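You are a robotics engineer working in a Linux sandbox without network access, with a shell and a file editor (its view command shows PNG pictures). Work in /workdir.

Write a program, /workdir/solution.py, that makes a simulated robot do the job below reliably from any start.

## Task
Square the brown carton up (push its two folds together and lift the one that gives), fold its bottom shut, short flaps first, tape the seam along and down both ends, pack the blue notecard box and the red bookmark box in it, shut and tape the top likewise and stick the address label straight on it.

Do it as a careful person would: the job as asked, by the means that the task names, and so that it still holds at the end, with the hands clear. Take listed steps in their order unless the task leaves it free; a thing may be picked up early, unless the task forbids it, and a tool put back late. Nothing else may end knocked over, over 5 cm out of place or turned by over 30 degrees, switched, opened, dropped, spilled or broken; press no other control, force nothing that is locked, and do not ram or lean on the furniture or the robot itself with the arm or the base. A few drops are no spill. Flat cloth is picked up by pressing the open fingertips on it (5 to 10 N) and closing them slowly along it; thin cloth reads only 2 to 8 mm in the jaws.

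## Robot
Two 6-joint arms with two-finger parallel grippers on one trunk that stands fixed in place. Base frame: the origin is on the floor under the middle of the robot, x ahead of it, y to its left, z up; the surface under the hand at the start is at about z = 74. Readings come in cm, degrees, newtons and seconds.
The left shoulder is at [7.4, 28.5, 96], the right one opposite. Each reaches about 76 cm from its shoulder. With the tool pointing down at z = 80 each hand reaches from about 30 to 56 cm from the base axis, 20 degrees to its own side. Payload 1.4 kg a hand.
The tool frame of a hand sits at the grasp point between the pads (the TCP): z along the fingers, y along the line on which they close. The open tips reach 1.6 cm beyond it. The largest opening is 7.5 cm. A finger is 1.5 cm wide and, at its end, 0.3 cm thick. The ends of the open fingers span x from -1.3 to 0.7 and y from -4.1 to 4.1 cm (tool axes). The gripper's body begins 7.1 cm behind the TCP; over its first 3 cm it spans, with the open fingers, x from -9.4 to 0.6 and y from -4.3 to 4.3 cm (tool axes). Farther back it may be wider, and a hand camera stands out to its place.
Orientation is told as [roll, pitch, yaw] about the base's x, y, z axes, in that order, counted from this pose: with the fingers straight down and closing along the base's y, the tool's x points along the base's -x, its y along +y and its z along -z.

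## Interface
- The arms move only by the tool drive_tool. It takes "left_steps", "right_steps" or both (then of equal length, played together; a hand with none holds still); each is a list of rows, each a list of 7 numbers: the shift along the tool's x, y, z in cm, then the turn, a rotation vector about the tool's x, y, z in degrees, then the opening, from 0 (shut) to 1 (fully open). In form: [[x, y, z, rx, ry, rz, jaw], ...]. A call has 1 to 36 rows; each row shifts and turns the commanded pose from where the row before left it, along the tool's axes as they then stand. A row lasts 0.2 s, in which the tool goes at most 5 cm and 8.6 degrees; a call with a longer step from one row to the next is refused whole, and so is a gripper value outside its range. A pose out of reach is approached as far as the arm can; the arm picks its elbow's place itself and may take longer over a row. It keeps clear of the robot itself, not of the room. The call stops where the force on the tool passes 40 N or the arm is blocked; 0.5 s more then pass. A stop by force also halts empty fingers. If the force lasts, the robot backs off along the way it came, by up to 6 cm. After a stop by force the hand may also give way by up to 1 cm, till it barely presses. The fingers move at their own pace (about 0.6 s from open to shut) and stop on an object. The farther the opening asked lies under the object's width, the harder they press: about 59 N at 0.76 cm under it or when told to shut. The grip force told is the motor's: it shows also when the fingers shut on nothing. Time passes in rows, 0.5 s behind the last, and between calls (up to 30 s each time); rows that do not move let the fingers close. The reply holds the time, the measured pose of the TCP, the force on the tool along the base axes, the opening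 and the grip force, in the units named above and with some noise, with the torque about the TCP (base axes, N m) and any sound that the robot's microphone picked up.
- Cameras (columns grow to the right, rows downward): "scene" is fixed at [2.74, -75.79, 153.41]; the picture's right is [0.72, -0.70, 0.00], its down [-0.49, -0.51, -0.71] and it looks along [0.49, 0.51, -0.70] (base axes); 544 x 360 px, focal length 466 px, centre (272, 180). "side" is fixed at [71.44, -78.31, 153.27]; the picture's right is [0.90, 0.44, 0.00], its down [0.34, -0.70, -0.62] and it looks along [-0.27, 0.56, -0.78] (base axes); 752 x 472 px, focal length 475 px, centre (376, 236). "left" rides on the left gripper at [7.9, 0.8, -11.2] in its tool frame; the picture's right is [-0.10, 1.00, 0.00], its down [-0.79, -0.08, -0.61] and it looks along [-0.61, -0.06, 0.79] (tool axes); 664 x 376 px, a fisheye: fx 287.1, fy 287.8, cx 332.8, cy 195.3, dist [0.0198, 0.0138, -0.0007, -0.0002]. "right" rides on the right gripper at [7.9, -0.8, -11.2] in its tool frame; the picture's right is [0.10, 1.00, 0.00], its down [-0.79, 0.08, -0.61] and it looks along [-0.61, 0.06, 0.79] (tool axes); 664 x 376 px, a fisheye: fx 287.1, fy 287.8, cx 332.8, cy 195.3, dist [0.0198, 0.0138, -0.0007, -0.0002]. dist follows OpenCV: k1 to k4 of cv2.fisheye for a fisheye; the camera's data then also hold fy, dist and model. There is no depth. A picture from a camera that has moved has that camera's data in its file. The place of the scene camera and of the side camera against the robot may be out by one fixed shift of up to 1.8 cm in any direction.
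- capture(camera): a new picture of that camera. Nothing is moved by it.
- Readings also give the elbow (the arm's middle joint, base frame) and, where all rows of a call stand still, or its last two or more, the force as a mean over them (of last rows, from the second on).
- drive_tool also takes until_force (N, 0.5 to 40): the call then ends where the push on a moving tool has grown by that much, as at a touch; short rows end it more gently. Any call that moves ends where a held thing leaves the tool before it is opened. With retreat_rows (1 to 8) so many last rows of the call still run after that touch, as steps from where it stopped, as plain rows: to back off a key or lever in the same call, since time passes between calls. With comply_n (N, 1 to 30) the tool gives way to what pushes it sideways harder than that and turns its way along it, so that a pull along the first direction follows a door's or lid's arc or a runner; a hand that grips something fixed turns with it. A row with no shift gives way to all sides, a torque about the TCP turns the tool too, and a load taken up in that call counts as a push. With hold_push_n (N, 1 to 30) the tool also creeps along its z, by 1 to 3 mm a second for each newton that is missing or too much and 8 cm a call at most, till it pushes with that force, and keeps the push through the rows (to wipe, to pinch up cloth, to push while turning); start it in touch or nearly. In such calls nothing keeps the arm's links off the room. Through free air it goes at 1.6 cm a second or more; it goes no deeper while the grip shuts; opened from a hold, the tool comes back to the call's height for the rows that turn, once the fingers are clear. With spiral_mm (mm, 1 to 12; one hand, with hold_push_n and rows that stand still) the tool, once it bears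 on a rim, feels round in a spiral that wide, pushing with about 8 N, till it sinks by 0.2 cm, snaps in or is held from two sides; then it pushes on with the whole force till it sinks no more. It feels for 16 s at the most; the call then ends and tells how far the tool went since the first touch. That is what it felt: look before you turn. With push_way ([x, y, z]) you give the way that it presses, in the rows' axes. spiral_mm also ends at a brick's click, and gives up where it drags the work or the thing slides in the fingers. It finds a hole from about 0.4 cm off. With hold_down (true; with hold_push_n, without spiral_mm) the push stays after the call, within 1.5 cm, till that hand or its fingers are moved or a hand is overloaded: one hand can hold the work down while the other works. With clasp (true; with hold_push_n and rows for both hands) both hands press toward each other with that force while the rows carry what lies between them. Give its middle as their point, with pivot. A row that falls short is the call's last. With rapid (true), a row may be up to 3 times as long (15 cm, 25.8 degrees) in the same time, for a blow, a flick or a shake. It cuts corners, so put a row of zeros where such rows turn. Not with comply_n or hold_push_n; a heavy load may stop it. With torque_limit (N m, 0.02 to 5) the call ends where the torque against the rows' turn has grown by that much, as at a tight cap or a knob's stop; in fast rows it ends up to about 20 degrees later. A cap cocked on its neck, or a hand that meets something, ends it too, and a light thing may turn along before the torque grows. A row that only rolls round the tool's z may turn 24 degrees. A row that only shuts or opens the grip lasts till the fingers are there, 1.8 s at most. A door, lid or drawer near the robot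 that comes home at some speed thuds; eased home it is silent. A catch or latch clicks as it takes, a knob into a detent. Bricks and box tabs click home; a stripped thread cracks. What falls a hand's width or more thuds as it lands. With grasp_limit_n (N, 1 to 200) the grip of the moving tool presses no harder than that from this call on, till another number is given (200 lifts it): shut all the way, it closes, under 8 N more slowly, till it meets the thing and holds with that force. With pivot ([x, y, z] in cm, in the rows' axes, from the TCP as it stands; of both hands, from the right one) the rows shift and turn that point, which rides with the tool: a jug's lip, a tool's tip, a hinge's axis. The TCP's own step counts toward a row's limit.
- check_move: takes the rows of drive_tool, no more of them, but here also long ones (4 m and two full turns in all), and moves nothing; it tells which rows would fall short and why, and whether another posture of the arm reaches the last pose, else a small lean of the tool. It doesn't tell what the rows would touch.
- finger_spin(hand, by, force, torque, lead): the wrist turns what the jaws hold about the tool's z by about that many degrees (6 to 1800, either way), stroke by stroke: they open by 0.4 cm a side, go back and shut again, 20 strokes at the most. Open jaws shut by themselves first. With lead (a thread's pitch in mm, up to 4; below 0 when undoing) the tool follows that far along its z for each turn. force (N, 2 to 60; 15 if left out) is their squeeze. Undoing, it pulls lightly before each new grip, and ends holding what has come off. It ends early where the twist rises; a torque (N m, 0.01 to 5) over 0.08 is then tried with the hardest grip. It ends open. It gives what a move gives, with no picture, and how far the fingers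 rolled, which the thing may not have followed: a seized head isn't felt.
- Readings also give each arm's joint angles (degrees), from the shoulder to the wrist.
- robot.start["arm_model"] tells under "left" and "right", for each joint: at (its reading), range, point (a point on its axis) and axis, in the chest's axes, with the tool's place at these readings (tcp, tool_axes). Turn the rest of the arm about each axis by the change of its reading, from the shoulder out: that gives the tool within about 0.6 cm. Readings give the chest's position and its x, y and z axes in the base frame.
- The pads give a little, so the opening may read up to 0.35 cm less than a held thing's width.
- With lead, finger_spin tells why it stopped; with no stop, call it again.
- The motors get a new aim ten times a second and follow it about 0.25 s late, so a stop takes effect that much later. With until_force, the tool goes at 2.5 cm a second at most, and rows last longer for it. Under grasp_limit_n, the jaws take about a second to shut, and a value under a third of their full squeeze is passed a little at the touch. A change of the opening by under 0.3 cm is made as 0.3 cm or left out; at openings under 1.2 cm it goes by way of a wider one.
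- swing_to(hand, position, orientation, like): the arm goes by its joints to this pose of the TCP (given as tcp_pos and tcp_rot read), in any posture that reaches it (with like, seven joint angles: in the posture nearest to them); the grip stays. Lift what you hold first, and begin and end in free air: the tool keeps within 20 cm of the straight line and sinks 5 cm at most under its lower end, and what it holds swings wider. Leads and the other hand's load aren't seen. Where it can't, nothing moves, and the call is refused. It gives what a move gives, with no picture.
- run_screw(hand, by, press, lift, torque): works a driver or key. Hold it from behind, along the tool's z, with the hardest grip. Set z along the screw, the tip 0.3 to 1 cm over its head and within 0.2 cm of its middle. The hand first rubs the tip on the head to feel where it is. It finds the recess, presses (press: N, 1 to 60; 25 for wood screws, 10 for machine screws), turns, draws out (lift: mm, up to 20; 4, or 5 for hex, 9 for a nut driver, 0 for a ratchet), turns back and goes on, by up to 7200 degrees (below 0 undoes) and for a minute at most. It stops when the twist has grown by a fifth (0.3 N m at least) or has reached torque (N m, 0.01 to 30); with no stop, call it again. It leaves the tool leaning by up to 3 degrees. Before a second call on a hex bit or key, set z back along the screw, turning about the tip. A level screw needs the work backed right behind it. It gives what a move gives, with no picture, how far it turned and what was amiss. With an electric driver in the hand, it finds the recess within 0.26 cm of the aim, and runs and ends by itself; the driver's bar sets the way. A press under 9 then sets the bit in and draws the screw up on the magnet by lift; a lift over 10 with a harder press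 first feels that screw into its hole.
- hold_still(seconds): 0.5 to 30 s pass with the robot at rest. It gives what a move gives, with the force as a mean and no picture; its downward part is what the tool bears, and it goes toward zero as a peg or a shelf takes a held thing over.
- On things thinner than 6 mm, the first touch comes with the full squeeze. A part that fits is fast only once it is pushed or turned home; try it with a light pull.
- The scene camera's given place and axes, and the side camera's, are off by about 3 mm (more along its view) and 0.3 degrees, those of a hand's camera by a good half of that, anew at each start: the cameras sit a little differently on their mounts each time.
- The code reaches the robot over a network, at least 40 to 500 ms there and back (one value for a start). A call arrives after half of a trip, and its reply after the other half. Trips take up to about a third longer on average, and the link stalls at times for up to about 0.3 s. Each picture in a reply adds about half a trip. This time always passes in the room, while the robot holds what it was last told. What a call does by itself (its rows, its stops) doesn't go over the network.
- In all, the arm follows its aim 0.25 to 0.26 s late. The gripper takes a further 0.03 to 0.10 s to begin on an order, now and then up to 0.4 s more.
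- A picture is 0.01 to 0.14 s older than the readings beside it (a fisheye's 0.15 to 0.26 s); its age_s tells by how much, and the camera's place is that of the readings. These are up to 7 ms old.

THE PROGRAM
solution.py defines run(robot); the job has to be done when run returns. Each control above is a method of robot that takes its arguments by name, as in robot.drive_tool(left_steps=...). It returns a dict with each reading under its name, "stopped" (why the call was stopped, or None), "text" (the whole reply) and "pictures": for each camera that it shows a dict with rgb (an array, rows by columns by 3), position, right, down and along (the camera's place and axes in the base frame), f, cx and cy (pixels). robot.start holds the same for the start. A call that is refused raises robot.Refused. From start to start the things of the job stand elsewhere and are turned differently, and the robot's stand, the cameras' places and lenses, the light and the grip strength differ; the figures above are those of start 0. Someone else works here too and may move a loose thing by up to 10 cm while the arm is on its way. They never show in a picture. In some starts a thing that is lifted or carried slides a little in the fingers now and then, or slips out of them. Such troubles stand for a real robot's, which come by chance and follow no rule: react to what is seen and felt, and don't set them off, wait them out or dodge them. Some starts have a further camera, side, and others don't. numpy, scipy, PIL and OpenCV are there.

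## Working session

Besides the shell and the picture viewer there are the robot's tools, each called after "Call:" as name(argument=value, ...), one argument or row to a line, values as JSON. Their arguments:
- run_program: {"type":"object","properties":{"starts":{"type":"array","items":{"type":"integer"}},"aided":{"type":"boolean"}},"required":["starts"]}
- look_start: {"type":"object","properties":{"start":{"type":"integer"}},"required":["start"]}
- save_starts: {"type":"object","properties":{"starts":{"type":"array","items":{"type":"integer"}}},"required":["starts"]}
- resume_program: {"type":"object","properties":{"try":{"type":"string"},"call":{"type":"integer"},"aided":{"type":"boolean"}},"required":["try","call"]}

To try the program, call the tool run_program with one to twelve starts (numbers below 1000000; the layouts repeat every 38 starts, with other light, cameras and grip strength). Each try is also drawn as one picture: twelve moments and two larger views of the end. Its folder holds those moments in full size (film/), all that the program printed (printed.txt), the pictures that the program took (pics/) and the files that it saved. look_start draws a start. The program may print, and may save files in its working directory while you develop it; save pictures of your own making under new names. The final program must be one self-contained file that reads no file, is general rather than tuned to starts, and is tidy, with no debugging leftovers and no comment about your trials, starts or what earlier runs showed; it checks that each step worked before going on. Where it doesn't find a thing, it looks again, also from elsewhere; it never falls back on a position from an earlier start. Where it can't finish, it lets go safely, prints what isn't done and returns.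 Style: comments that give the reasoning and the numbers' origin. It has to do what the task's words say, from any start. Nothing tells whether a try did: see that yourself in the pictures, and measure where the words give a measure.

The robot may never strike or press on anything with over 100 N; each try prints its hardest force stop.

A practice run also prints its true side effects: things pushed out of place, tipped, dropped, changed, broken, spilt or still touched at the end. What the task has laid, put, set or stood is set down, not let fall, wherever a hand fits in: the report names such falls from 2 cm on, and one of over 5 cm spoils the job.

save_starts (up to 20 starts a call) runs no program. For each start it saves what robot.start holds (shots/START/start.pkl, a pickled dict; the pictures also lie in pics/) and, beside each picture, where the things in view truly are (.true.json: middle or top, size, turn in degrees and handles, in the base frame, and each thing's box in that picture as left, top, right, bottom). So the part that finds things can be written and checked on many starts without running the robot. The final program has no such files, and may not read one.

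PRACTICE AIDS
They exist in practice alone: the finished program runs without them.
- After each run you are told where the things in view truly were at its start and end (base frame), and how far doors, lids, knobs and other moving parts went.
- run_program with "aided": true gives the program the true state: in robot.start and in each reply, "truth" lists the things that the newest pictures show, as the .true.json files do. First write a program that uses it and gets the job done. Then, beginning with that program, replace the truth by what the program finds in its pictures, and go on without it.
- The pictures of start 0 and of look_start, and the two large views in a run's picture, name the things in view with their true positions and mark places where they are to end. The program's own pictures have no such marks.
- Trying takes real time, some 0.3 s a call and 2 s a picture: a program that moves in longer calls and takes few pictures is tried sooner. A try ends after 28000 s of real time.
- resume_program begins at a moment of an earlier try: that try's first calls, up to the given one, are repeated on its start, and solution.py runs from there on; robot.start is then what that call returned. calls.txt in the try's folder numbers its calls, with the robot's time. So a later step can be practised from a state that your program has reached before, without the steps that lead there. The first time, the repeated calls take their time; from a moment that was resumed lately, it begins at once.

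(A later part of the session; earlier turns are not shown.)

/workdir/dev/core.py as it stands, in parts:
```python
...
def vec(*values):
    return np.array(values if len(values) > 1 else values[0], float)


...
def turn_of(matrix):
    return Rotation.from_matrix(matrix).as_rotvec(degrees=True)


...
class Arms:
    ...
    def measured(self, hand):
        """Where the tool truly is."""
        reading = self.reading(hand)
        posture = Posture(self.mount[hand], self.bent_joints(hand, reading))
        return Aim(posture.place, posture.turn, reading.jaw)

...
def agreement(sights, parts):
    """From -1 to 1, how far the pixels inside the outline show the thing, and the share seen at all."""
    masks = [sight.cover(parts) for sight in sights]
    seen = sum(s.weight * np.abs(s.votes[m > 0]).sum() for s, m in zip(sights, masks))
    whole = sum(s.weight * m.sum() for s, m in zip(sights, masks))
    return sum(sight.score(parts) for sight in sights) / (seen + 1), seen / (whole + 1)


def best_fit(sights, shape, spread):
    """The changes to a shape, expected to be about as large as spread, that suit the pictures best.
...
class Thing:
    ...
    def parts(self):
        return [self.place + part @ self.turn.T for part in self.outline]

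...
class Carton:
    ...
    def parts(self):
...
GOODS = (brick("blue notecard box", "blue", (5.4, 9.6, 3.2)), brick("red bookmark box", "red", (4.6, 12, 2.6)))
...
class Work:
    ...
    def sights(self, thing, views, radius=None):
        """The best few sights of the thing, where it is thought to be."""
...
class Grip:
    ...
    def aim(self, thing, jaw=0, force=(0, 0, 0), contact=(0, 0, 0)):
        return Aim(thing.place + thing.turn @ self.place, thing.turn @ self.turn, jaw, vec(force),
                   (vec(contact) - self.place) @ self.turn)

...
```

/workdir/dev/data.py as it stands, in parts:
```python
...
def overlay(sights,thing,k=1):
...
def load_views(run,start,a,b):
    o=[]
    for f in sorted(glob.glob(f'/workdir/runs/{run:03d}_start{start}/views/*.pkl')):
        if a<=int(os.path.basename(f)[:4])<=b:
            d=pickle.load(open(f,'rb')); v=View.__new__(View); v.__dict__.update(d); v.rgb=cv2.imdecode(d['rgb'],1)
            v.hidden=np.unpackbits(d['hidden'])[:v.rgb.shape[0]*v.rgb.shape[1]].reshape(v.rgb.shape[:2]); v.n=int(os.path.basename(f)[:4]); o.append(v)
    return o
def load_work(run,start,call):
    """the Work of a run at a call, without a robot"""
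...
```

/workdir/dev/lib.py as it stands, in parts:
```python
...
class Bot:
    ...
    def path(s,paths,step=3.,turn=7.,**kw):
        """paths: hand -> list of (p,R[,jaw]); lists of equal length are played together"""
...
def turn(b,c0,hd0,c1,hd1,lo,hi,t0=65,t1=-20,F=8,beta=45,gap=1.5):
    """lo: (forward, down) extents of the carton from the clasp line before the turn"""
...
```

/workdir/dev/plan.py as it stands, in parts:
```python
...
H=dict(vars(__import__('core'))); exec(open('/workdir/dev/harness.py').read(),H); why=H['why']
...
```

```bash
cd /workdir; cat src/50_carry.py; cat dev/plan.py | head -80
```

```text
# ---------------------------------------------------------------- picking and placing

@dataclass
class Grip:
    """The TCP's pose in a thing's own frame, with the jaws' opening before and width after."""
    place: np.ndarray
    turn: np.ndarray
    opening: float
    width: float

    def aim(self, thing, jaw=0, force=(0, 0, 0), contact=(0, 0, 0)):
        return Aim(thing.place + thing.turn @ self.place, thing.turn @ self.turn, jaw, vec(force),
                   (vec(contact) - self.place) @ self.turn)

    def held(self, thing, tool):
        turn = tool.turn @ self.turn.T
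        return replace(thing, place=tool.place - turn @ self.place, turn=turn)

    def showing(self, thing, tool):
        """The same grip, with the thing where it is seen to be."""
        return replace(self, place=(tool.place - thing.place) @ thing.turn, turn=thing.turn.T @ tool.turn)

    def load(self, thing):
        if thing.name == GUN.name:
            weight, centre, balls = GUN_WEIGHT, vec(3.25, 0, 0), GUN_BALLS
        else:
            x, y, radius = thing.size / 2 - (1, 1, 0)
            weight, centre, balls = 0.6, np.zeros(3), vec(list(product((-x, x), (-y, 0, y), [0], [radius])))
        return Load(weight, (centre - self.place) @ self.turn,
                    np.c_[(balls[:, :3] - self.place) @ self.turn, balls[:, 3]])


def handle_grip(camera_side, tilt, back=6, lean=0):
    """Across the gun's handle, the fingers tilting towards the roll and leaning about the handle."""
    turn = turned(X * lean) @ axes(vec(sin(tilt), 0, -cos(tilt)), camera_side * X)
    return Grip(vec(-back, -1.7, -0.2), turn, *((0.8, 3.5) if abs(lean) == 90 else (0.7, 2.2)))


TAPING = handle_grip(1, 15)
# Upright and close to the roll is best; the other grips are for a gun that lies far off or has fallen.
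FETCHING = [handle_grip(side, tilt, back, lean) for lean, back, tilt, side
            in product((0, 90, -90, 180, 20, -20, 35, -35), (6, 10), (20, -15, 45, -45), (-1, 1))]
GUN_WEIGHT = 4.3
GUN_BALLS = vec([(x, -1.7, 0, 1.8) for x in (-13.7, -10.7, -7.7, -4.7)]
                + [(3.75 + 3 * cos(a), 0.85 + 3 * sin(a), z, 2.4) for a in range(0, 360, 60) for z in (-0.8, 0.8)]
                + [(13.3, -4.1, -1, 2.2), (13.3, -4.1, 1, 2.2), (10.3, -3.6, 0, 2.5), (-1.7, -2.6, 0, 2.5)])


def box_grips(thing, tilts=(0, 15, 30, 45)):
    """From above across the width, the fingertips 1.6 cm down its sides."""
    width, _, height = thing.size
    return [Grip(Z * height / 2, pointing(towards, tilt), (width + 1.9) / OPENING, width)
            for tilt in tilts for towards in (90, -90)]


def ease_of_grip(work, hand, thing, grip):
    aim = grip.aim(thing, grip.opening)
    balls, way = hand_balls(grip.opening), {hand: [aim, aim.lifted(9)]}
    if (aim.place[2] + balls[:, :3] @ aim.turn[2] - balls[:, 3]).min() < TABLE - 0.6:
        return -9
    # Fingers may pass close by a neighbour; 1.5 cm more keeps that from ruling the choice.
    room = work.ease(thing, **way) + 1.5
    return room if room < NO_ROOM else min(room, work.ease(*{**work.things, thing.name: thing}.values(), **way))


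def pick(work, hand, name, plan):
    """Grip the thing as plan(thing) says. Returns the grip, with the thing not yet lifted."""
    arms = work.arms
    for _ in range(3):
        thing = work.things[name]
        grip = plan(thing)
        over = grip.aim(thing, grip.opening).lifted(9)
        # Held as for taping, the camera would be past the roll, which it has to see.
        work.travel(**{hand: over.shifted(5 * thing.turn[:, 0] * (grip is TAPING))})
        found = work.find(thing, work.picture(hand, *work.eyes.fixed))
        if alike(found, thing, 2, 12):
            break
    else:
        raise Failed(f"the {name} does not stay where it was seen")
    if not alike(arms.aim[hand], over, 6, 5):
        # It took a look from all round to be sure of it.
        work.travel(**{hand: over})
    aim = grip.aim(found, grip.opening)
    arms.move(**{hand: aim.lifted(5)})
    arms.move(step=1.5, **{hand: aim})
    # Someone may have moved the thing while the hand came down. The hand now hides most of it.
    there = work.fit(found, work.picture(hand, *work.eyes.fixed), spread=(0.5, 0.5, 2), share=0.03)
    check(there and np.linalg.norm(there.place - found.place) < 1.2, f"the {name} has been moved")
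    # The small boxes are light card: 14 N carries them and leaves them whole.
    width = arms.grip(hand, 0, grasp_limit_n=200 if name == GUN.name else 14)
    check(abs(width - grip.width) < 0.7, f"the {hand} hand has missed the {name}")
    work.homes.setdefault(name, found)
    work.carried[hand], arms.load[hand] = (found, grip), grip.load(found)
    return grip


def seated(work, hand, thing, grip):
    """The grip as the cameras now show it: a thing may have slid or turned between the pads."""
    arms = work.arms
    arms.load[hand] = replace(arms.load[hand], balls=Load().balls)
    views, tool = work.picture(*HANDS, *work.eyes.fixed), arms.measured(hand)

    def slid(change):
        return grip.held(thing, Aim(tool.place + tool.turn @ (change * (1, 0, 1)), tool.turn @ turned(change * Y)))

    # The arm hides most of it. By chance alone a slide gains up to 60 points in such pictures, a turn 150.
    sights = work.sights(grip.held(thing, tool), views)
    fits = [(grip.held(thing, tool), 0)]
    fits += [(best_fit(sights, slid, vec(0.5, turn, 0.5)), chance) for turn, chance in ((0, 60), (4, 150))]
    grip = grip.showing(max(fits, key=lambda fit: score(sights, fit[0]) - fit[1])[0], tool)
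    arms.load[hand] = grip.load(thing)
    return grip


def put(work, hand, thing, grip, opening=None):
    """Lower the thing from above its place and let go."""
    arms = work.arms
    arms.move(step=1, **{hand: grip.aim(thing).shifted(-0.1 * Z)})
    check(abs(arms.width(hand) - grip.width) < 0.7, f"the {thing.name} is no longer in the {hand} hand")
    work.unload(hand)
    arms.move(**{hand: grip.aim(thing)})
    arms.grip(hand, opening or grip.opening, grasp_limit_n=200)
    arms.move(step=1.5, **{hand: arms.aim[hand].lifted(9)})
    work.note(thing)


# How high things are carried: just over the boxes.
LOW = 4


def skimming(work, hand, thing, grip, first, last):
    """Aims that take the held thing from one aim to another with its lowest point just over the table."""
    ends = [grip.held(thing, aim).place for aim in (first, last)]
    balls, way = grip.load(thing).balls, []
    # Turning joint by joint keeps the wrist within its range.
    turns = Posture(work.arms.mount[hand], np.linspace(*(work.arms.joints(hand, aim) for aim in (first, last)), 16)).turn
    for place, turn in zip(np.linspace(*ends, 16), turns):
        place = place + turn @ grip.turn.T @ grip.place
        way.append(Aim(vec(*place[:2], TABLE + LOW - (balls[:, :3] @ turn[2] - balls[:, 3]).min()), turn, 0))
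    return way + [way[-1].towards(last, k) for k in (0.5, 1)]


def carry(work, hand, name, way):
    """Go that way if it is free, and gently: what slips out then falls least far, and stays where it falls."""
    q = work.arms.joints(hand, way[1:])
    if slack(q).min() > 2 and work.arms.clearance(hand, q, work.boxes(name)).min() > 0.5:
        work.arms.move(step=2.2, turn=5.5, **{hand: way})
    else:
        work.travel(name, **{hand: way[-1]})


def shift(work, hand, name, places, grips):
    """Take the thing to the first of the places that suits, and return that place."""
    def plan(thing):
        nonlocal goal
        usable = [(grip, room) for grip in grips if (room := ease_of_grip(work, hand, thing, grip)) > NO_ROOM]
        # Pads that close askew to a thing's faces may twist it, so such grips come last.
        pairs = sorted(product(places, usable), key=lambda c: np.abs(c[1][0].turn[:, 1]).max() < 0.99)
        goal, (grip, _) = choose(f"move the {name}", pairs,
                                 lambda c: min(c[1][1], ease_of_grip(work, hand, c[0], c[1][0])), ample=1.5)
        return grip

    goal = None
    grip = pick(work, hand, name, plan)
    thing = work.things[name]
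    work.arms.move(step=1, **{hand: grip.aim(thing).shifted(LOW * Z)})
    carry(work, hand, name, skimming(work, hand, thing, grip, grip.aim(thing), grip.aim(goal).shifted(LOW * Z)))
    put(work, hand, goal, grip)
    return goal


def gun_places(work, yaws):
    """Free places for the gun to the right of the work."""
    places = (laid(GUN, work.edge + x, y, yaw) for yaw, y, x in product(yaws, range(-61, -42, 3), (15, 12, 18, 21)))
    return [place for place in places if work.gap_round(place, "carton") > 2]


def tilted(gun, edge, angle):
    """The lying gun tilted onto that edge of it, which is given as a direction in its own frame."""
    turn = gun.turn @ turned(cross(Z, edge) * angle)
    return replace(gun, turn=turn, place=vec(*gun.place[:2], TABLE - (GUN_BALLS[:, :3] @ turn[2] - GUN_BALLS[:, 3]).min()))


def gun_stages(work):
    """Postures in which the gun can be let go of on its way, each with the one that it then rests in.

    To be turned over it is stood on its roll and roller in between. Held by its faces it cannot be
    laid quite flat, and settles by itself as the fingers leave.
    """
    flats = [place for yaw in range(0, 360, 30) for place in gun_places(work, [yaw])[2::8]]
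    stable = flats + [tilted(flat, *how) for how in ((level(39.5), 90), (Y, 180)) for flat in flats]
    return [*zip(stable, stable),
            *((tilted(flat, edge, angle), flat) for angle, edge in product((25, 45), (Y, -Y)) for flat in flats)]


def next_places(work, goals, room):
    """Of the places that one grip can take the gun to, those from which the fewest more lead to a goal."""
    def grips_at(gun):
        reached = slack(work.arms.joints("right", [grip.aim(gun) for grip in FETCHING])) > 0
        return {k for k in np.flatnonzero(reached) if ease_of_grip(work, "right", gun, FETCHING[k]) > room}

    now, places, stages = grips_at(work.things[GUN.name]), goals, None
    while now and places:
        arriving = set().union(*map(grips_at, places))
        if arriving & now:
            return places
        stages = [(stage, grips_at(resting)) for stage, resting in gun_stages(work)] if stages is None else stages
        places = [stage for stage, leaving in stages if leaving & arriving]
        stages = [(stage, leaving) for stage, leaving in stages if not leaving & arriving]
    return []


def bring_gun(work, goals):
    """Bring the gun from however it lies to one of the goals, in stages where one grip will not do."""
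    for _ in range(6):
        if any(alike(work.things[GUN.name], goal, 2, 6) for goal in goals):
            return
        places = next_places(work, goals[:12], 0.7) or next_places(work, goals[:12], NO_ROOM)
        if shift(work, "right", GUN.name, places, FETCHING).turn[2, 2] < 0.99:
            work.look_for("right", GUN.name)
    raise Failed("the tape gun cannot be turned the right way")


def ready_places(work):
    """The wrist can roll far enough to take the gun for taping only if it lies turned to the left."""
    places = sorted(gun_places(work, (30, 38, 46)), key=lambda place: place.place[1])
    return [place for place in places if ease_of_grip(work, "right", place, TAPING) > 2.5]


def ready_gun(work):
    bring_gun(work, ready_places(work))


def clear_gun(work):
    """Lay the gun ready now if that takes it out of the way."""
    if any(place.place[1] < work.things[GUN.name].place[1] for place in ready_places(work)):
        ready_gun(work)


def return_gun(work):
    bring_gun(work, [work.homes[GUN.name]])


def box_grip(work, thing, tilts=(0,)):
    return roomiest(box_grips(thing, tilts), partial(ease_of_grip, work, "left", thing))


def make_handy(work, name):
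    """Move a box, where needed, to the left of the work and within reach of the upright left hand.

    One that the left hand can hardly take is first brought nearer by the right one.
    """
    def handiness(box):
        yield box.box().corners()[:, 1].min() - 9
        yield box_grip(work, box)[1]

    def rate(place):
        yield work.over_table(place.box().corners()) + 0.5
        yield work.gap_round(place) - 1
        yield from handiness(place) if hand == "left" else [box_grip(work, place, (0, 15, 30))[1]]
        yield roomiest(grips, partial(ease_of_grip, work, hand, place))[1] + 0.5

    rooms = [roomiest(box_grips(work.things[name]), partial(ease_of_grip, work, hand, work.things[name]))[1]
             for hand in HANDS]
    for hand in ("left",) if rooms[0] > min(1, rooms[1]) else ("right", "left"):
        thing = work.things[name]
        grips = [grip for grip in box_grips(thing) if ease_of_grip(work, hand, thing, grip) > 0]
        if (now := least(handiness(thing))) > 2:
            return
        spots = product(work.edge + np.arange(6, 26, 3), range(-8, 40, 3), thing.yaw + np.arange(-135, 181, 45))
        place, room = best_place(thing, spots, rate)
        if room > max(now + 0.8, 0):
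            shift(work, hand, name, [place], grips)
    check(box_grip(work, work.things[name])[1] > NO_ROOM, f"there is no room to take the {name}")


def clear_goods(work):
    # The one farther left goes first, as it may be in the other's way.
    for name in sorted((good.name for good in GOODS), key=lambda name: -work.things[name].place[1]):
        make_handy(work, name)
"""top views of layouts / Work states"""
import sys; sys.path.insert(0,'/workdir/dev')
from data import *
def layout(n):
    L=pickle.load(open('/workdir/dev/layouts.pkl','rb'))[n]; w=Work.__new__(Work); w.arms=Arms(Fake(n)); w.things={}; w.homes={}; w.carried={}
    lo,hi=np.array((L['edge'],-78,64.)),np.array((95.7,max(L['gun'][1]+94,L['blue'][1]+8,L['red'][1]+8),74)); w.table=Box((lo+hi)/2,np.eye(3),(hi-lo)/2)
    w.note(leaflet_at(laid(LEAFLET_FOOT,*L['leaf'])))
    for t,k in((GUN,'gun'),(GOODS[0],'blue'),(GOODS[1],'red'),(LABEL,'label')): w.note(laid(t,*L[k]))
    w.note(feeder_under(w.things['label'])); w.note(lying_carton(L['carton'][:2],L['carton'][2],FLAT)); return w
H=dict(vars(__import__('core'))); exec(open('/workdir/dev/harness.py').read(),H); why=H['why']
def last(n):
    w=Work.__new__(Work); w.arms=Arms(Fake(0)); w.eyes=Eyes.__new__(Eyes)
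    for o,d in zip((w,w.arms,w.eyes),H['thaw'](pickle.load(open(f'/tmp/mock/last{n}.pkl','rb')))): o.__dict__.update(d)
    return w
def draw(w,title='',k=2.6,extra=()):
    im=np.full((int(85*k),int(125*k),3),255,'u1'); px=lambda p:np.int32(np.c_[(45-p[:,1])*k,(95-p[:,0])*k])
    cv2.fillConvexPoly(im,cv2.convexHull(px(w.table.corners())),(215,215,215))
    for y in range(-70,50,10): cv2.line(im,*map(tuple,px(vec([(0,y),(99,y)])).tolist()),(190,190,190) if y else (120,120,120))
    for x in range(20,90,10): cv2.line(im,*map(tuple,px(vec([(x,-99),(x,99)])).tolist()),(190,190,190) if x!=50 else (120,120,120))
    C={'carton':(60,130,190),'tape gun':(0,0,150),'blue notecard box':(255,0,0),'red bookmark box':(0,0,255),'label':(255,255,255)}
    for n,t in sorted(w.things.items(),key=lambda a:a[0]=='label'):
        for p in t.parts(): cv2.fillConvexPoly(im,cv2.convexHull(px(p)),C.get(n,(90,90,90)))
    for t in extra: cv2.polylines(im,[cv2.convexHull(px(t.box().corners()))],1,(0,160,0))
    cv2.putText(im,str(title),(3,16),0,.55,(0,0,0),2); return im
def sheet(ims,c=4):
    ims=list(ims); ims+=[ims[0]*0]*(-len(ims)%c); cv2.imwrite('/workdir/v/a.png',np.vstack([np.hstack(ims[i:i+c]) for i in range(0,len(ims),c)]))
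if __name__=='__main__': sheet(draw(layout(int(n)),n) for n in sys.argv[1:])
```

```bash
cd /workdir; cat src/30_shapes.py | sed -n 1,200p
```

```text
# ---------------------------------------------------------------- shapes in pictures

def above(value, edge, soft=0.04):
    return np.clip((value - edge) / (2 * soft) + 0.5, 0, 1)


def colour_classes(colours, view):
    """How well each pixel fits each material, from 0 to 1.

    The table is neutral grey, so its colour in the same picture takes out the lamp and the camera.
    The edges lie midway between the materials' log colour ratios.
    """
    tint, light = tint_and_light(colours)
    tint, light = tint - view.table_tint, light - view.table_light
    redder, yellower = tint[..., 0] - tint[..., 1], tint[..., 1] - tint[..., 2]
    red = above(redder, 0.25, 0.08) * above(0.55 * redder, yellower)
    card = above(yellower, 0.15) * above(yellower, 0.9 * redder)
    roll = above(yellower, 0.45, 0.1)
    blue = above(-redder - yellower, 0.2, 0.06)
    white = above(light, 0.45, 0.1) * above(0.14, np.abs(yellower)) * above(0.3, np.abs(redder))
    pale = above(light, 0.4, 0.1) * above(yellower, -0.14) * above(redder, -0.15)
    # Glare turns any material pale or white, and the small boxes have white in their print.
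    return {"card": np.maximum(card, 0.5 * white), "gun": np.max([red, roll, 0.7 * pale], axis=0), "white": white,
            "blue": np.maximum(blue, 0.75 * white), "red": np.maximum(red, 0.75 * white), "pure red": red}


def silhouette(size, pixels, parts):
    """A mask of the convex parts, whose corners fall on those pixels."""
    mask, pixels, first = np.zeros(size, np.uint8), (16 * pixels).astype(np.int32), 0
    for part in parts:
        corners, first = pixels[first:first + len(part)], first + len(part)
        if len(part) > 4:
            cv2.fillConvexPoly(mask, cv2.convexHull(corners), 1, cv2.LINE_8, 4)
        elif cv2.contourArea(corners, oriented=True) < 0:
            # Four corners stand for a plate of bare metal, which from its outer side hides the rest.
            cv2.fillConvexPoly(mask, corners, 0, cv2.LINE_8, 4)
    return mask


class Sight:
    """What one picture says about a thing: a cut-out around it, each pixel for it or against it."""

    def __init__(self, view, centre, radius, material, table, others=()):
        ray = centre - view.place
        far = np.linalg.norm(ray)
        slope = min(1.4, radius / np.sqrt(max(far ** 2 - radius ** 2, 1)))
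        self.place, self.turn = view.place, axes(ray, view.turn[:, 0] + 1e-3)
        self.focal = min(1.3 * view.focal[0], 130 / slope)
        self.half = int(self.focal * slope)
        steps = np.arange(-self.half, self.half + 1) / self.focal
        self.rays = np.stack(np.broadcast_arrays(steps, steps[:, None], 1), axis=-1) @ self.turn.T
        self.colours, free = view.sample(self.place + self.rays)
        for other in others:
            free &= self.cover(other.parts()) == 0
        classes = colour_classes(self.colours, view)
        votes = 2 * classes[material] - 1
        # Beyond the table the room may have any dull colour, so there only pure red proves a match.
        behind = self.place + self.rays * (TABLE - self.place[2]) / np.minimum(self.rays[..., 2:], -1e-3)
        votes = np.where((table.distance(behind) < 0.1) | (classes["pure red"] > 0.9), votes, np.minimum(votes, 0))
        self.votes = (votes * free).astype(np.float32)
        # A pixel's area at the thing, with the sharper picture counting for more.
        self.weight = far / self.focal

    def cover(self, parts):
        p = (np.concatenate(parts) - self.place) @ self.turn
        return silhouette(self.rays.shape[:2], self.half + self.focal * p[:, :2] / np.maximum(p[:, 2:], 1), parts)

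    def score(self, parts):
        return self.weight * float(np.vdot(self.votes, self.cover(parts)))


def score(sights, thing):
    parts = thing.parts()
    return sum(sight.score(parts) for sight in sights)


def agreement(sights, parts):
    """From -1 to 1, how far the pixels inside the outline show the thing, and the share seen at all."""
    masks = [sight.cover(parts) for sight in sights]
    seen = sum(s.weight * np.abs(s.votes[m > 0]).sum() for s, m in zip(sights, masks))
    whole = sum(s.weight * m.sum() for s, m in zip(sights, masks))
    return sum(sight.score(parts) for sight in sights) / (seen + 1), seen / (whole + 1)


def best_fit(sights, shape, spread):
    """The changes to a shape, expected to be about as large as spread, that suit the pictures best.

    An evolution strategy: try a cloud of changes, then move and reshape the cloud towards the best.
    """
    random, size = np.random.default_rng(0), len(spread)
    middle, cloud = np.zeros(size), np.eye(size)
    for _ in range(14 + 2 * size):
        tries = random.multivariate_normal(middle, cloud, 16 + 4 * size)
        scores = [score(sights, shape(one * spread)) - 0.5 * one @ one for one in tries]
        best = tries[np.argsort(scores)[-4 - size:]] - middle
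        middle, cloud = middle + best.mean(axis=0), 0.4 * cloud + 0.6 * best.T @ best / len(best)
    return shape(middle * spread)


def block(x, y, z):
    """The corners of a block between those limits."""
    return vec([(a, b, c) for a in x for b in y for c in z])


def drum(x, y, z, radius):
    return vec([(x + radius * cos(a), y + radius * sin(a), c) for a in range(0, 360, 20) for c in z])


@dataclass
class Thing:
    """A rigid thing: its outline as convex parts, and the box around it, in its own frame."""
    name: str
    material: str
    size: np.ndarray
    outline: list
    place: np.ndarray = field(default_factory=lambda: np.zeros(3))
    turn: np.ndarray = field(default_factory=lambda: np.eye(3))

    def parts(self):
        return [self.place + part @ self.turn.T for part in self.outline]

    def box(self):
        return Box(self.place, self.turn, self.size / 2)

    def slid(self, change):
        return replace(self, place=self.place + (*change[:2], 0), turn=turned(Z * change[2]) @ self.turn)

    def tumbled(self, change):
        return replace(self, place=self.place + change[:3], turn=turned(change[3:]) @ self.turn)

    @property
    def yaw(self):
        return heading(self.turn[:, 0])


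def brick(name, material, size, height=None):
    size = vec(size)
    return Thing(name, material, size, [block(*np.outer(size, (-0.5, 0.5)))],
                 Z * (TABLE + (height or size[2] / 2)))


def plan_votes(views, material, height, table):
    """On a 1 cm grid at that height: how far the pictures agree that the material is there."""
    grid = PLAN[::PER_CM, ::PER_CM] * (1, 1, 0) + Z * height
    total, count = np.zeros(grid.shape[:2]), np.zeros(grid.shape[:2])
    for view in views:
        colours, free = view.sample(grid)
        rays = grid - view.place
        weight = free * np.maximum(-rays[..., 2] / np.linalg.norm(rays, axis=-1) - 0.3, 0)
        total += weight * (2 * colour_classes(colours, view)[material] - 1)
        count += weight
    votes = (total / (count + 0.05)).astype(np.float32)
    return grid, np.where(table.distance(PLAN[::PER_CM, ::PER_CM]) < 0.1, votes, np.minimum(votes, 0))


def search_plan(views, thing, table, others=()):
    """The place and turn, to about 1 cm and 5 degrees, at which the thing's plan fits best."""
    grid, votes = plan_votes(views, thing.material, thing.place[2], table)
    for parts in (other.parts() for other in others):
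        votes[silhouette(votes.shape, np.concatenate(parts)[:, 1::-1] - grid[0, 0, 1::-1], parts) > 0] = -0.5
    half = int(np.linalg.norm((np.concatenate(thing.parts()) - thing.place)[:, :2], axis=1).max()) + 3
    best = (-np.inf, None)
    for yaw in range(0, 360, 6):
        parts = thing.slid((0, 0, yaw)).parts()
        inside = silhouette((2 * half + 1,) * 2, (np.concatenate(parts) - thing.place)[:, 1::-1] + half, parts)
        # The rim around it must not be of the same colour, or any larger patch would do.
        rim = cv2.dilate(inside, np.ones((5, 5), np.uint8)) - inside
        fit = cv2.filter2D(votes, -1, inside / inside.sum() - 0.5 * rim / rim.sum(),
                           borderType=cv2.BORDER_CONSTANT)
        at = np.unravel_index(fit.argmax(), fit.shape)
        if fit[at] > best[0]:
            best = (fit[at], thing.slid((*(grid[at] - thing.place)[:2], yaw)))
    return best[1]


# ---------------------------------------------------------------- the things of the job

# Sizes are those of the things themselves. The carton: between the middles of its walls.
LENGTH, WIDTH, HEIGHT, CARD = 21.0, 14.4, 9.6, 0.35
# Per wall (two short, two long): its flaps' creases from mid-height, their length and width.
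CREASE, FLAP, FLAP_WIDTH = vec(4.4, 4.4, 4.8, 4.8), vec(7.2, 7.2, 7.4, 7.4), vec(13.4, 13.4, 20.4, 20.4)


@dataclass
class Carton:
    """The axes run along the long walls, across them, and through the tube to its upper end.

    Walls and flaps are counted: short at +x, short at -x, long at +y, long at -y.
    A flap is at 0 degrees in line with its wall and at 90 when shut.
    """
    place: np.ndarray
    turn: np.ndarray
    corner: float = 90.0
    upper: np.ndarray = field(default_factory=lambda: np.zeros(4))
    lower: np.ndarray = field(default_factory=lambda: np.zeros(4))
    name = "carton"
    material = "card"

    def walls(self):
```

```bash
cd /workdir; cat dev/data.py; grep -n "def load_work" -A14 dev/*.py | head -60; cat > /tmp/a.py <<'E'
import sys; sys.path.insert(0,'/workdir/dev')
from plan import *
S=H['states'](98,42)
p=None
for n in sorted(S):
    if n<50: continue
    _,r,T,off,st=S[n]; w=H['thaw'](st)[0]; b=w['things'].get('blue notecard box'); t=T['blue notecard box']
    row=(tuple((np.array(t['centre'])+off).round(1)),t['yaw'],t.get('tilt'),tuple(b.place.round(1)),round(b.yaw),round(r['left_grip_width'],0))
    if row!=p: print(n,*row,np.round(r['left_tcp_pos'],1))
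    p=row
E
python3 /tmp/a.py | sed 's/np.float64//g'; ls runs/098_start42/views
```

```text
"""calibrated survey views of saved runs"""
import sys,pickle,glob,os,json; sys.path.insert(0,'/workdir/dev')
from core import *
import lib
np.set_printoptions(precision=2,suppress=True,linewidth=170)
class Fake:
    def __init__(s,start): s.start=pickle.load(open(f'/workdir/shots/{start%38}/start.pkl','rb'))
def survey(d):
    start=int(d.split('start')[-1]); f=d+'/cal.pkl'
    r=Fake(start); a=Arms(r); e=Eyes(r,a)
    if os.path.exists(f): T,V,a.mount,e.seat=pickle.load(open(f,'rb'))
    else: T,V,e.told=pickle.load(open(d+'/views.pkl','rb'))
    W=[]
    for v in V: w=View.__new__(View); w.__dict__.update(v); W.append(w)
    if not os.path.exists(f):
        e.seat=dict(e.told); calibrate(e,W); pickle.dump((T,[w.__dict__ for w in W],a.mount,e.seat),open(f,'wb'))
    for w in W: table_in(w)
    return T,W,e

def overlay(sights,thing,k=1):
    o=[]
    for s in sights:
        im=np.clip(s.colours,0,255).astype('u1'); vt=np.stack([np.clip(-s.votes,0,1)*160,np.clip(s.votes,0,1)*200,(s.votes==0)*120],-1).astype('u1')
        cs,_=cv2.findContours(s.cover(thing.parts()),cv2.RETR_LIST,cv2.CHAIN_APPROX_NONE)
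        cv2.drawContours(im,cs,-1,(0,255,255),1); cv2.drawContours(vt,cs,-1,(255,255,255),1)
        o+=[cv2.resize(x,(int(220*k),)*2) for x in(im,vt)]
    return o

def load_views(run,start,a,b):
    o=[]
    for f in sorted(glob.glob(f'/workdir/runs/{run:03d}_start{start}/views/*.pkl')):
        if a<=int(os.path.basename(f)[:4])<=b:
            d=pickle.load(open(f,'rb')); v=View.__new__(View); v.__dict__.update(d); v.rgb=cv2.imdecode(d['rgb'],1)
            v.hidden=np.unpackbits(d['hidden'])[:v.rgb.shape[0]*v.rgb.shape[1]].reshape(v.rgb.shape[:2]); v.n=int(os.path.basename(f)[:4]); o.append(v)
    return o
def load_work(run,start,call):
    """the Work of a run at a call, without a robot"""
    import core
    G=dict(vars(core)); exec(open('/workdir/dev/harness.py').read(),G)
    n,r,T,off,stt=G['states'](run,start)[call]; w=Work.__new__(Work); w.arms=Arms(Fake(0)); w.eyes=Eyes.__new__(Eyes)
    for o,d in zip((w,w.arms,w.eyes),G['thaw'](stt)): o.__dict__.update(d)
    w.arms.reply=r; w.T=T; w.off=off
    return w
dev/data.py:36:def load_work(run,start,call):
dev/data.py-37-    """the Work of a run at a call, without a robot"""
dev/data.py-38-    import core
dev/data.py-39-    G=dict(vars(core)); exec(open('/workdir/dev/harness.py').read(),G)
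dev/data.py-40-    n,r,T,off,stt=G['states'](run,start)[call]; w=Work.__new__(Work); w.arms=Arms(Fake(0)); w.eyes=Eyes.__new__(Eyes)
dev/data.py-41-    for o,d in zip((w,w.arms,w.eyes),G['thaw'](stt)): o.__dict__.update(d)
dev/data.py-42-    w.arms.reply=r; w.T=T; w.off=off
dev/data.py-43-    return w
0058_right.pkl
0059_scene.pkl
0063_right.pkl
0064_scene.pkl
0074_left.pkl
0075_scene.pkl
0079_left.pkl
0080_scene.pkl
0090_left.pkl
0091_scene.pkl
0094_left.pkl
0095_scene.pkl
0099_left.pkl
0100_scene.pkl
0109_left.pkl
0110_scene.pkl
0114_left.pkl
0115_scene.pkl
0124_left.pkl
0125_scene.pkl
0129_left.pkl
0130_scene.pklTraceback (most recent call last):
  File "/tmp/a.py", line 8, in <module>
    row=(tuple((np.array(t['centre'])+off).round(1)),t['yaw'],t.get('tilt'),tuple(b.place.round(1)),round(b.yaw),round(r['left_grip_width'],0))
                                                                                  ^^^^^^^
AttributeError: 'NoneType' object has no attribute 'place'
```

```bash
cd /workdir; sed -i 's/if n<50/if n<56/' /tmp/a.py; python3 /tmp/a.py | sed 's/np.float64//g'; cat > /tmp/b.py <<'E'
import sys; sys.path.insert(0,'/workdir/dev')
from plan import *
ims=[]
for a,b in((74,75),(79,80),(94,95),(99,100)):
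    w=load_work(98,42,b); V=load_views(98,42,a,b); t=w.things['blue notecard box']
    s=w.sights(t,V); f=best_fit(s,t.slid,vec(.5,.5,2)); print(a,t.place,f.place,agreement(w.sights(f,V),f.parts()))
    ims.append(np.hstack(overlay(s,f)))
cv2.imwrite('v/a.png',np.vstack(ims)[...,::-1])
E
python3 /tmp/b.py
```

```text
56 ((43.6), (16.0), (75.6)) -149.0 0 ((43.6), (16.0), (75.6)) 32 0.0 [14.9 40.4 96.3]
72 ((43.6), (16.0), (75.6)) -149.0 0 ((43.6), (16.0), (75.6)) 32 7.0 [42.6 15.9 86. ]
76 ((43.6), (16.0), (75.6)) -149.0 0 ((43.8), (15.9), (75.6)) 31 7.0 [43.  15.7 82.3]
81 ((45.6), (17.3), (75.6)) -148.0 0 ((43.8), (15.9), (75.6)) 31 0.0 [43.1 15.6 78.6]
88 ((45.6), (17.3), (75.6)) -148.0 0 ((43.8), (15.9), (75.6)) 31 7.0 [43.  15.9 86. ]
92 ((45.6), (17.3), (75.6)) -148.0 0 ((45.8), (17.2), (75.6)) 32 7.0 [45.1 16.8 85.8]
96 ((45.6), (17.3), (75.6)) -148.0 0 ((45.5), (17.6), (75.6)) 33 7.0 [45.  17.1 82.2]
111 ((45.6), (17.3), (75.6)) -148.0 0 ((45.5), (17.4), (75.6)) 32 7.0 [45.  17.1 82.1]
126 ((45.6), (17.3), (75.6)) -148.0 0 ((45.6), (17.4), (75.6)) 32 7.0 [45.  17.  82.1]
74 [43.6  15.98 75.6 ] [43.72 15.86 75.6 ] (np.float64(0.8566561182626309), np.float64(0.876758403190755))
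79 [43.75 15.89 75.6 ] [43.66 15.75 75.6 ] (np.float64(0.6831056027353143), np.float64(0.7435819764744651))
94 [45.77 17.23 75.6 ] [45.51 17.61 75.6 ] (np.float64(0.5486056081252836), np.float64(0.5289865866431724))
99 [45.5  17.62 75.6 ] [47.09 16.2  75.6 ] (np.float64(0.48620781533868007), np.float64(0.6483174026808514))
```

View /workdir/v/a.png

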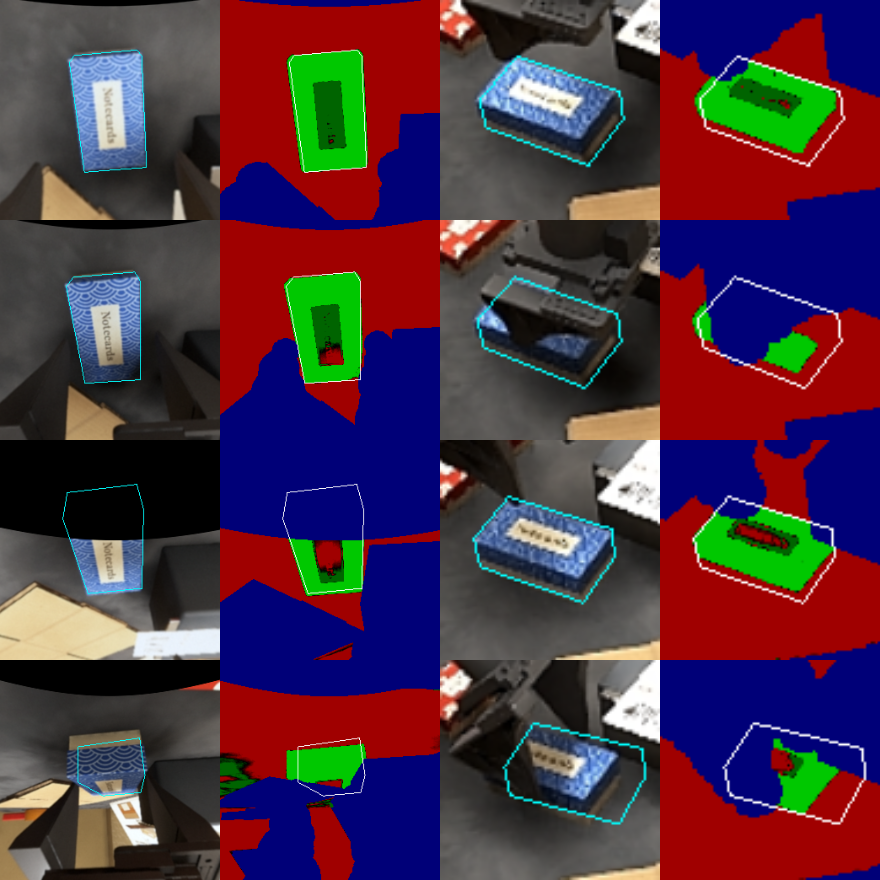

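```bash
cd /workdir; cat > /tmp/a.py <<'E'
import sys; sys.path.insert(0,'/workdir/dev')
from plan import *
for n in (72,76,77,78,81,82,96,97,98):
    w=load_work(98,42,n); a=w.arms; m=a.measured('left'); print(n,'aim',a.aim['left'].place,'meas',m.place,'turnerr',turn_of(m.turn@a.aim['left'].turn.T).round(1),'z',m.turn[:,2],'F',w.arms.reply['left_wrist_force'],w.arms.reply['left_grip_width'], w.arms.reply['left_tcp_pos'])
print(vars(w.arms.mount['left']) if hasattr(w.arms.mount['left'],'__dict__') else w.arms.mount['left'])
print(GOODS[0].size,GOODS[1].size)
E
python3 /tmp/a.py | sed 's/np.float64//g'; sed -n 75,84p runs/098_start42/calls.txt | cut -c1-200; sed -n 100,205p src/20_eyes.py
```

```text
72 aim [43.6  15.98 86.2 ] meas [43.43 16.08 86.23] turnerr [-0.2 -0.3  0.2] z [ 0.01 -0.   -1.  ] F [-2.0, 0.4, 0.7] 7.26 [42.63, 15.9, 86.02]
76 aim [43.75 15.89 82.2 ] meas [43.82 15.84 82.52] turnerr [-0.2 -0.5  0.5] z [ 0.01 -0.   -1.  ] F [0.9, -0.5, -0.1] 7.26 [42.99, 15.67, 82.29]
77 aim [43.75 15.89 77.2 ] meas [43.92 15.95 79.09] turnerr [ 0.4 -0.6  0.5] z [ 0.01  0.01 -1.  ] F [-3.2, 1.4, 5.2] 7.24 [43.06, 15.77, 78.78]
78 aim [43.75 15.89 77.2 ] meas [43.92 15.96 79.1 ] turnerr [ 0.4 -0.6  0.5] z [ 0.01  0.01 -1.  ] F [-1.7, 1.4, 6.7] 7.24 [43.06, 15.78, 78.79]
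81 aim [43.75 15.89 77.2 ] meas [43.97 15.71 78.91] turnerr [ 0.2 -0.6  0.4] z [ 0.01  0.   -1.  ] F [0.3, -0.3, 7.4] 0.0 [43.11, 15.55, 78.61]
82 aim [43.97 15.71 78.91] meas [43.94 15.64 79.11] turnerr [0.2 0.1 0.1] z [ 0.01  0.01 -1.  ] F [-1.3, 0.5, -0.5] 0.0 [43.09, 15.47, 78.88]
96 aim [45.5  17.62 82.2 ] meas [45.66 17.36 82.44] turnerr [-0.1  0.  -0.2] z [ 0.38 -0.59 -0.71] F [0.3, -0.2, 0.7] 7.33 [44.96, 17.09, 82.25]
97 aim [45.5  17.62 77.2 ] meas [45.78 17.41 77.55] turnerr [-0.1  0.  -0.1] z [ 0.38 -0.59 -0.71] F [-0.7, -0.5, -0.2] 7.33 [45.03, 17.14, 77.34]
98 aim [45.5  17.62 77.2 ] meas [45.79 17.4  77.54] turnerr [-0.1 -0.1  0. ] z [ 0.39 -0.59 -0.71] F [0.3, -0.4, 0.9] 7.33 [45.04, 17.13, 77.33]
{'place': array([ 6.11, 30.04, 95.98]), 'turn': array([[ 1.  ,  0.  , -0.01],
       [ 0.  ,  1.  ,  0.  ],
       [ 0.01, -0.  ,  1.  ]]), 'offsets': array([-0.64, -0.4 ,  0.14, -1.41,  2.7 ,  0.65])}
[5.4 9.6 3.2] [ 4.6 12.   2.6]
75 163.7 s capture
76 165.2 s drive_tool
77 166.7 s drive_tool
78 167.8 s hold_still
79 168.0 s capture
80 168.3 s capture
81 174.2 s drive_tool
82 175.1 s drive_tool
83 177.0 s drive_tool
84 178.3 s drive_tool
# from where they are believed to be. The table's mottled top serves as a target: the same spot,
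# seen from many postures, has to come out at the same place.
PER_CM = 3
PLAN = np.stack(np.broadcast_arrays(*np.ix_(np.arange(14, 96, 1 / PER_CM), np.arange(-78, 54, 1 / PER_CM)),
                                    TABLE), axis=-1)
# Postures of the right arm (the left one mirrors them) in which each joint takes widely different
# angles while the camera looks at the table and the hand stays 15 cm above it.
SURVEY = vec((-25, 6, 84, 75, -18, -6), (-26, -26, 147, -3, 31, -86), (-24, -12, 130, 48, 70, -1),
             (-19, 18, 116, 65, 53, 100), (3, 24, 68, 73, -11, 67), (34, 42, 43, 69, 5, -102),
             (55, 22, 111, 61, -45, -96), (63, 21, 115, 27, -74, -61))
MIRROR = {"left": vec(-1, 1, 1, 1, -1, -1), "right": np.ones(6)}


def table_in(view):
    """On the plan's grid: the brightness seen and where that is bare table. Notes the table's colour."""
    colours, free = view.sample(PLAN)
    rays = PLAN - view.place
    free &= -rays[..., 2] > 0.4 * np.linalg.norm(rays, axis=-1)
    tint, light = tint_and_light(colours)
    grey = free & (np.abs(tint).max(axis=-1) < 0.25) & (light > 3) & (light < 5.3)
    if grey.sum() < 300:
        return light, np.zeros_like(grey)
    view.table_tint, view.table_light = np.median(tint[grey], axis=0), np.median(light[grey])
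    bare = free & (np.abs(tint - view.table_tint).max(axis=-1) < 0.1) & (np.abs(light - view.table_light) < 0.6)
    return light, cv2.erode(bare.astype(np.uint8), np.ones((5, 5), np.uint8)) > 0


def mottling(view):
    light, bare = table_in(view)
    bare = bare.astype(np.float32)
    fine, coarse = (cv2.GaussianBlur(light * bare, (0, 0), cm * PER_CM)
                    / (cv2.GaussianBlur(bare, (0, 0), cm * PER_CM) + 1e-4) for cm in (0.25, 1.2))
    return np.clip(fine - coarse, -0.07, 0.07) * bare, bare


def same_spots(first, second, reach):
    """Pairs of places on the plan at which two pictures show the same 8 cm patch of table."""
    half, reach, pitch = 4 * PER_CM, int(reach * PER_CM), 5 * PER_CM
    size = 2 * half + 1
    shared = np.minimum(*(cv2.blur(bare, (size, size)) for _, bare in (first, second))) > 0.85
    first, second = np.pad(first[0], half), np.pad(second[0], half + reach)
    pairs = []
    for i, j in np.argwhere(shared[::pitch, ::pitch]) * pitch:
        likeness = cv2.matchTemplate(second[i:i + size + 2 * reach, j:j + size + 2 * reach],
                                     first[i:i + size, j:j + size], cv2.TM_CCOEFF_NORMED)
        a, b = np.unravel_index(likeness.argmax(), likeness.shape)
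        if likeness[a, b] > 0.65 and 0 < a < 2 * reach and 0 < b < 2 * reach:
            low, top, high = np.c_[likeness[a - 1:a + 2, b], likeness[a, b - 1:b + 2]]
            peak = vec(a, b) - reach + (high - low) / (2 * (2 * top - low - high) + 1e-9)
            pairs.append((PLAN[i, j], PLAN[i, j] + np.r_[peak, 0] / PER_CM))
    return vec(pairs).reshape(-1, 2, 3)


def calibrate(eyes, views):
    """Find the arms' mounts and the cameras' seats. Returns the matches and their median error."""
    cameras = [*HANDS, *eyes.fixed]
    # Expected errors in cm and degrees. An arm: joint offsets, shoulder's place, its lean.
    # A camera: place and turn. Each picture's joints may have some play of their own.
    spread = [[3] * 6 + [0.7] * 3 + [1] * 2] * 2 + [[0.15] * 3 + [0.2] * 3] * 2
    spread += [[1] * 3 + [0.3] * 3] * len(eyes.fixed) + [[0.08] * 6 * len(views)]
    cuts, spread = np.cumsum([len(s) for s in spread])[:-1], np.concatenate(spread)

    def placed(guess):
        parts = np.split(guess * spread, cuts)
        for hand, e in zip(HANDS, parts):
            eyes.arms.mount[hand] = Mount(BELIEVED[hand].place + e[6:9], turned([*e[9:], 0]), e[:6])
        places, turns = np.zeros((len(views), 3)), np.zeros((len(views), 3, 3))
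        for camera, e in zip(cameras, parts[2:]):
            place, turn = eyes.seat[camera] = eyes.told[camera][0] + e[:3], turned(e[3:]) @ eyes.told[camera][1]
            own = [k for k, view in enumerate(views) if view.camera == camera]
            if camera in HANDS:
                tool = Posture(eyes.arms.mount[camera],
                               vec([views[k].joints for k in own]) + parts[-1].reshape(-1, 6)[own])
                place, turn = tool.place + tool.turn @ place, tool.turn @ turn
            places[own], turns[own] = place, turn
        return places, turns

    def misses(guess):
        places, turns = placed(guess)
        directions = np.einsum("nkij,nkj->nki", turns[pairs], rays)
        stretch = (TABLE - places[pairs][..., 2]) / directions[..., 2]
        spots = places[pairs] + directions * stretch[..., None]
        # Divided by the stretch, or the fit would gain by shrinking the whole scene.
        return (spots[:, 0, :2] - spots[:, 1, :2]) / stretch.mean(axis=1)[:, None]

    def costs(guess):
        e = misses(guess) / tolerance
        return np.r_[(e / (1 + (e ** 2).sum(axis=1, keepdims=True) / 2) ** 0.4).ravel(), guess]

    guess = np.zeros(len(spread))
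    for reach, tolerance in ((8, 1), (3, 0.25), (1.2, 0.07)):
        patterns = [mottling(view) for view in views]
        pairs, rays = [], []
        for i, j in combinations(range(len(views)), 2):
            spots = same_spots(patterns[i], patterns[j], reach)
            if len(spots) >= 3:
                pairs += [(i, j)] * len(spots)
                rays += [[(spot - views[k].place) @ views[k].turn for spot, k in zip(two, (i, j))]
                         for two in spots]
        if len(pairs) < 30:
            return len(pairs), np.inf
        pairs, rays = np.array(pairs), vec(rays)
        guess = least_squares(costs, guess, max_nfev=20).x
        for view, place, turn in zip(views, *placed(guess)):
            view.place, view.turn = place, turn
    return len(pairs), np.median(np.abs(misses(guess)))
```

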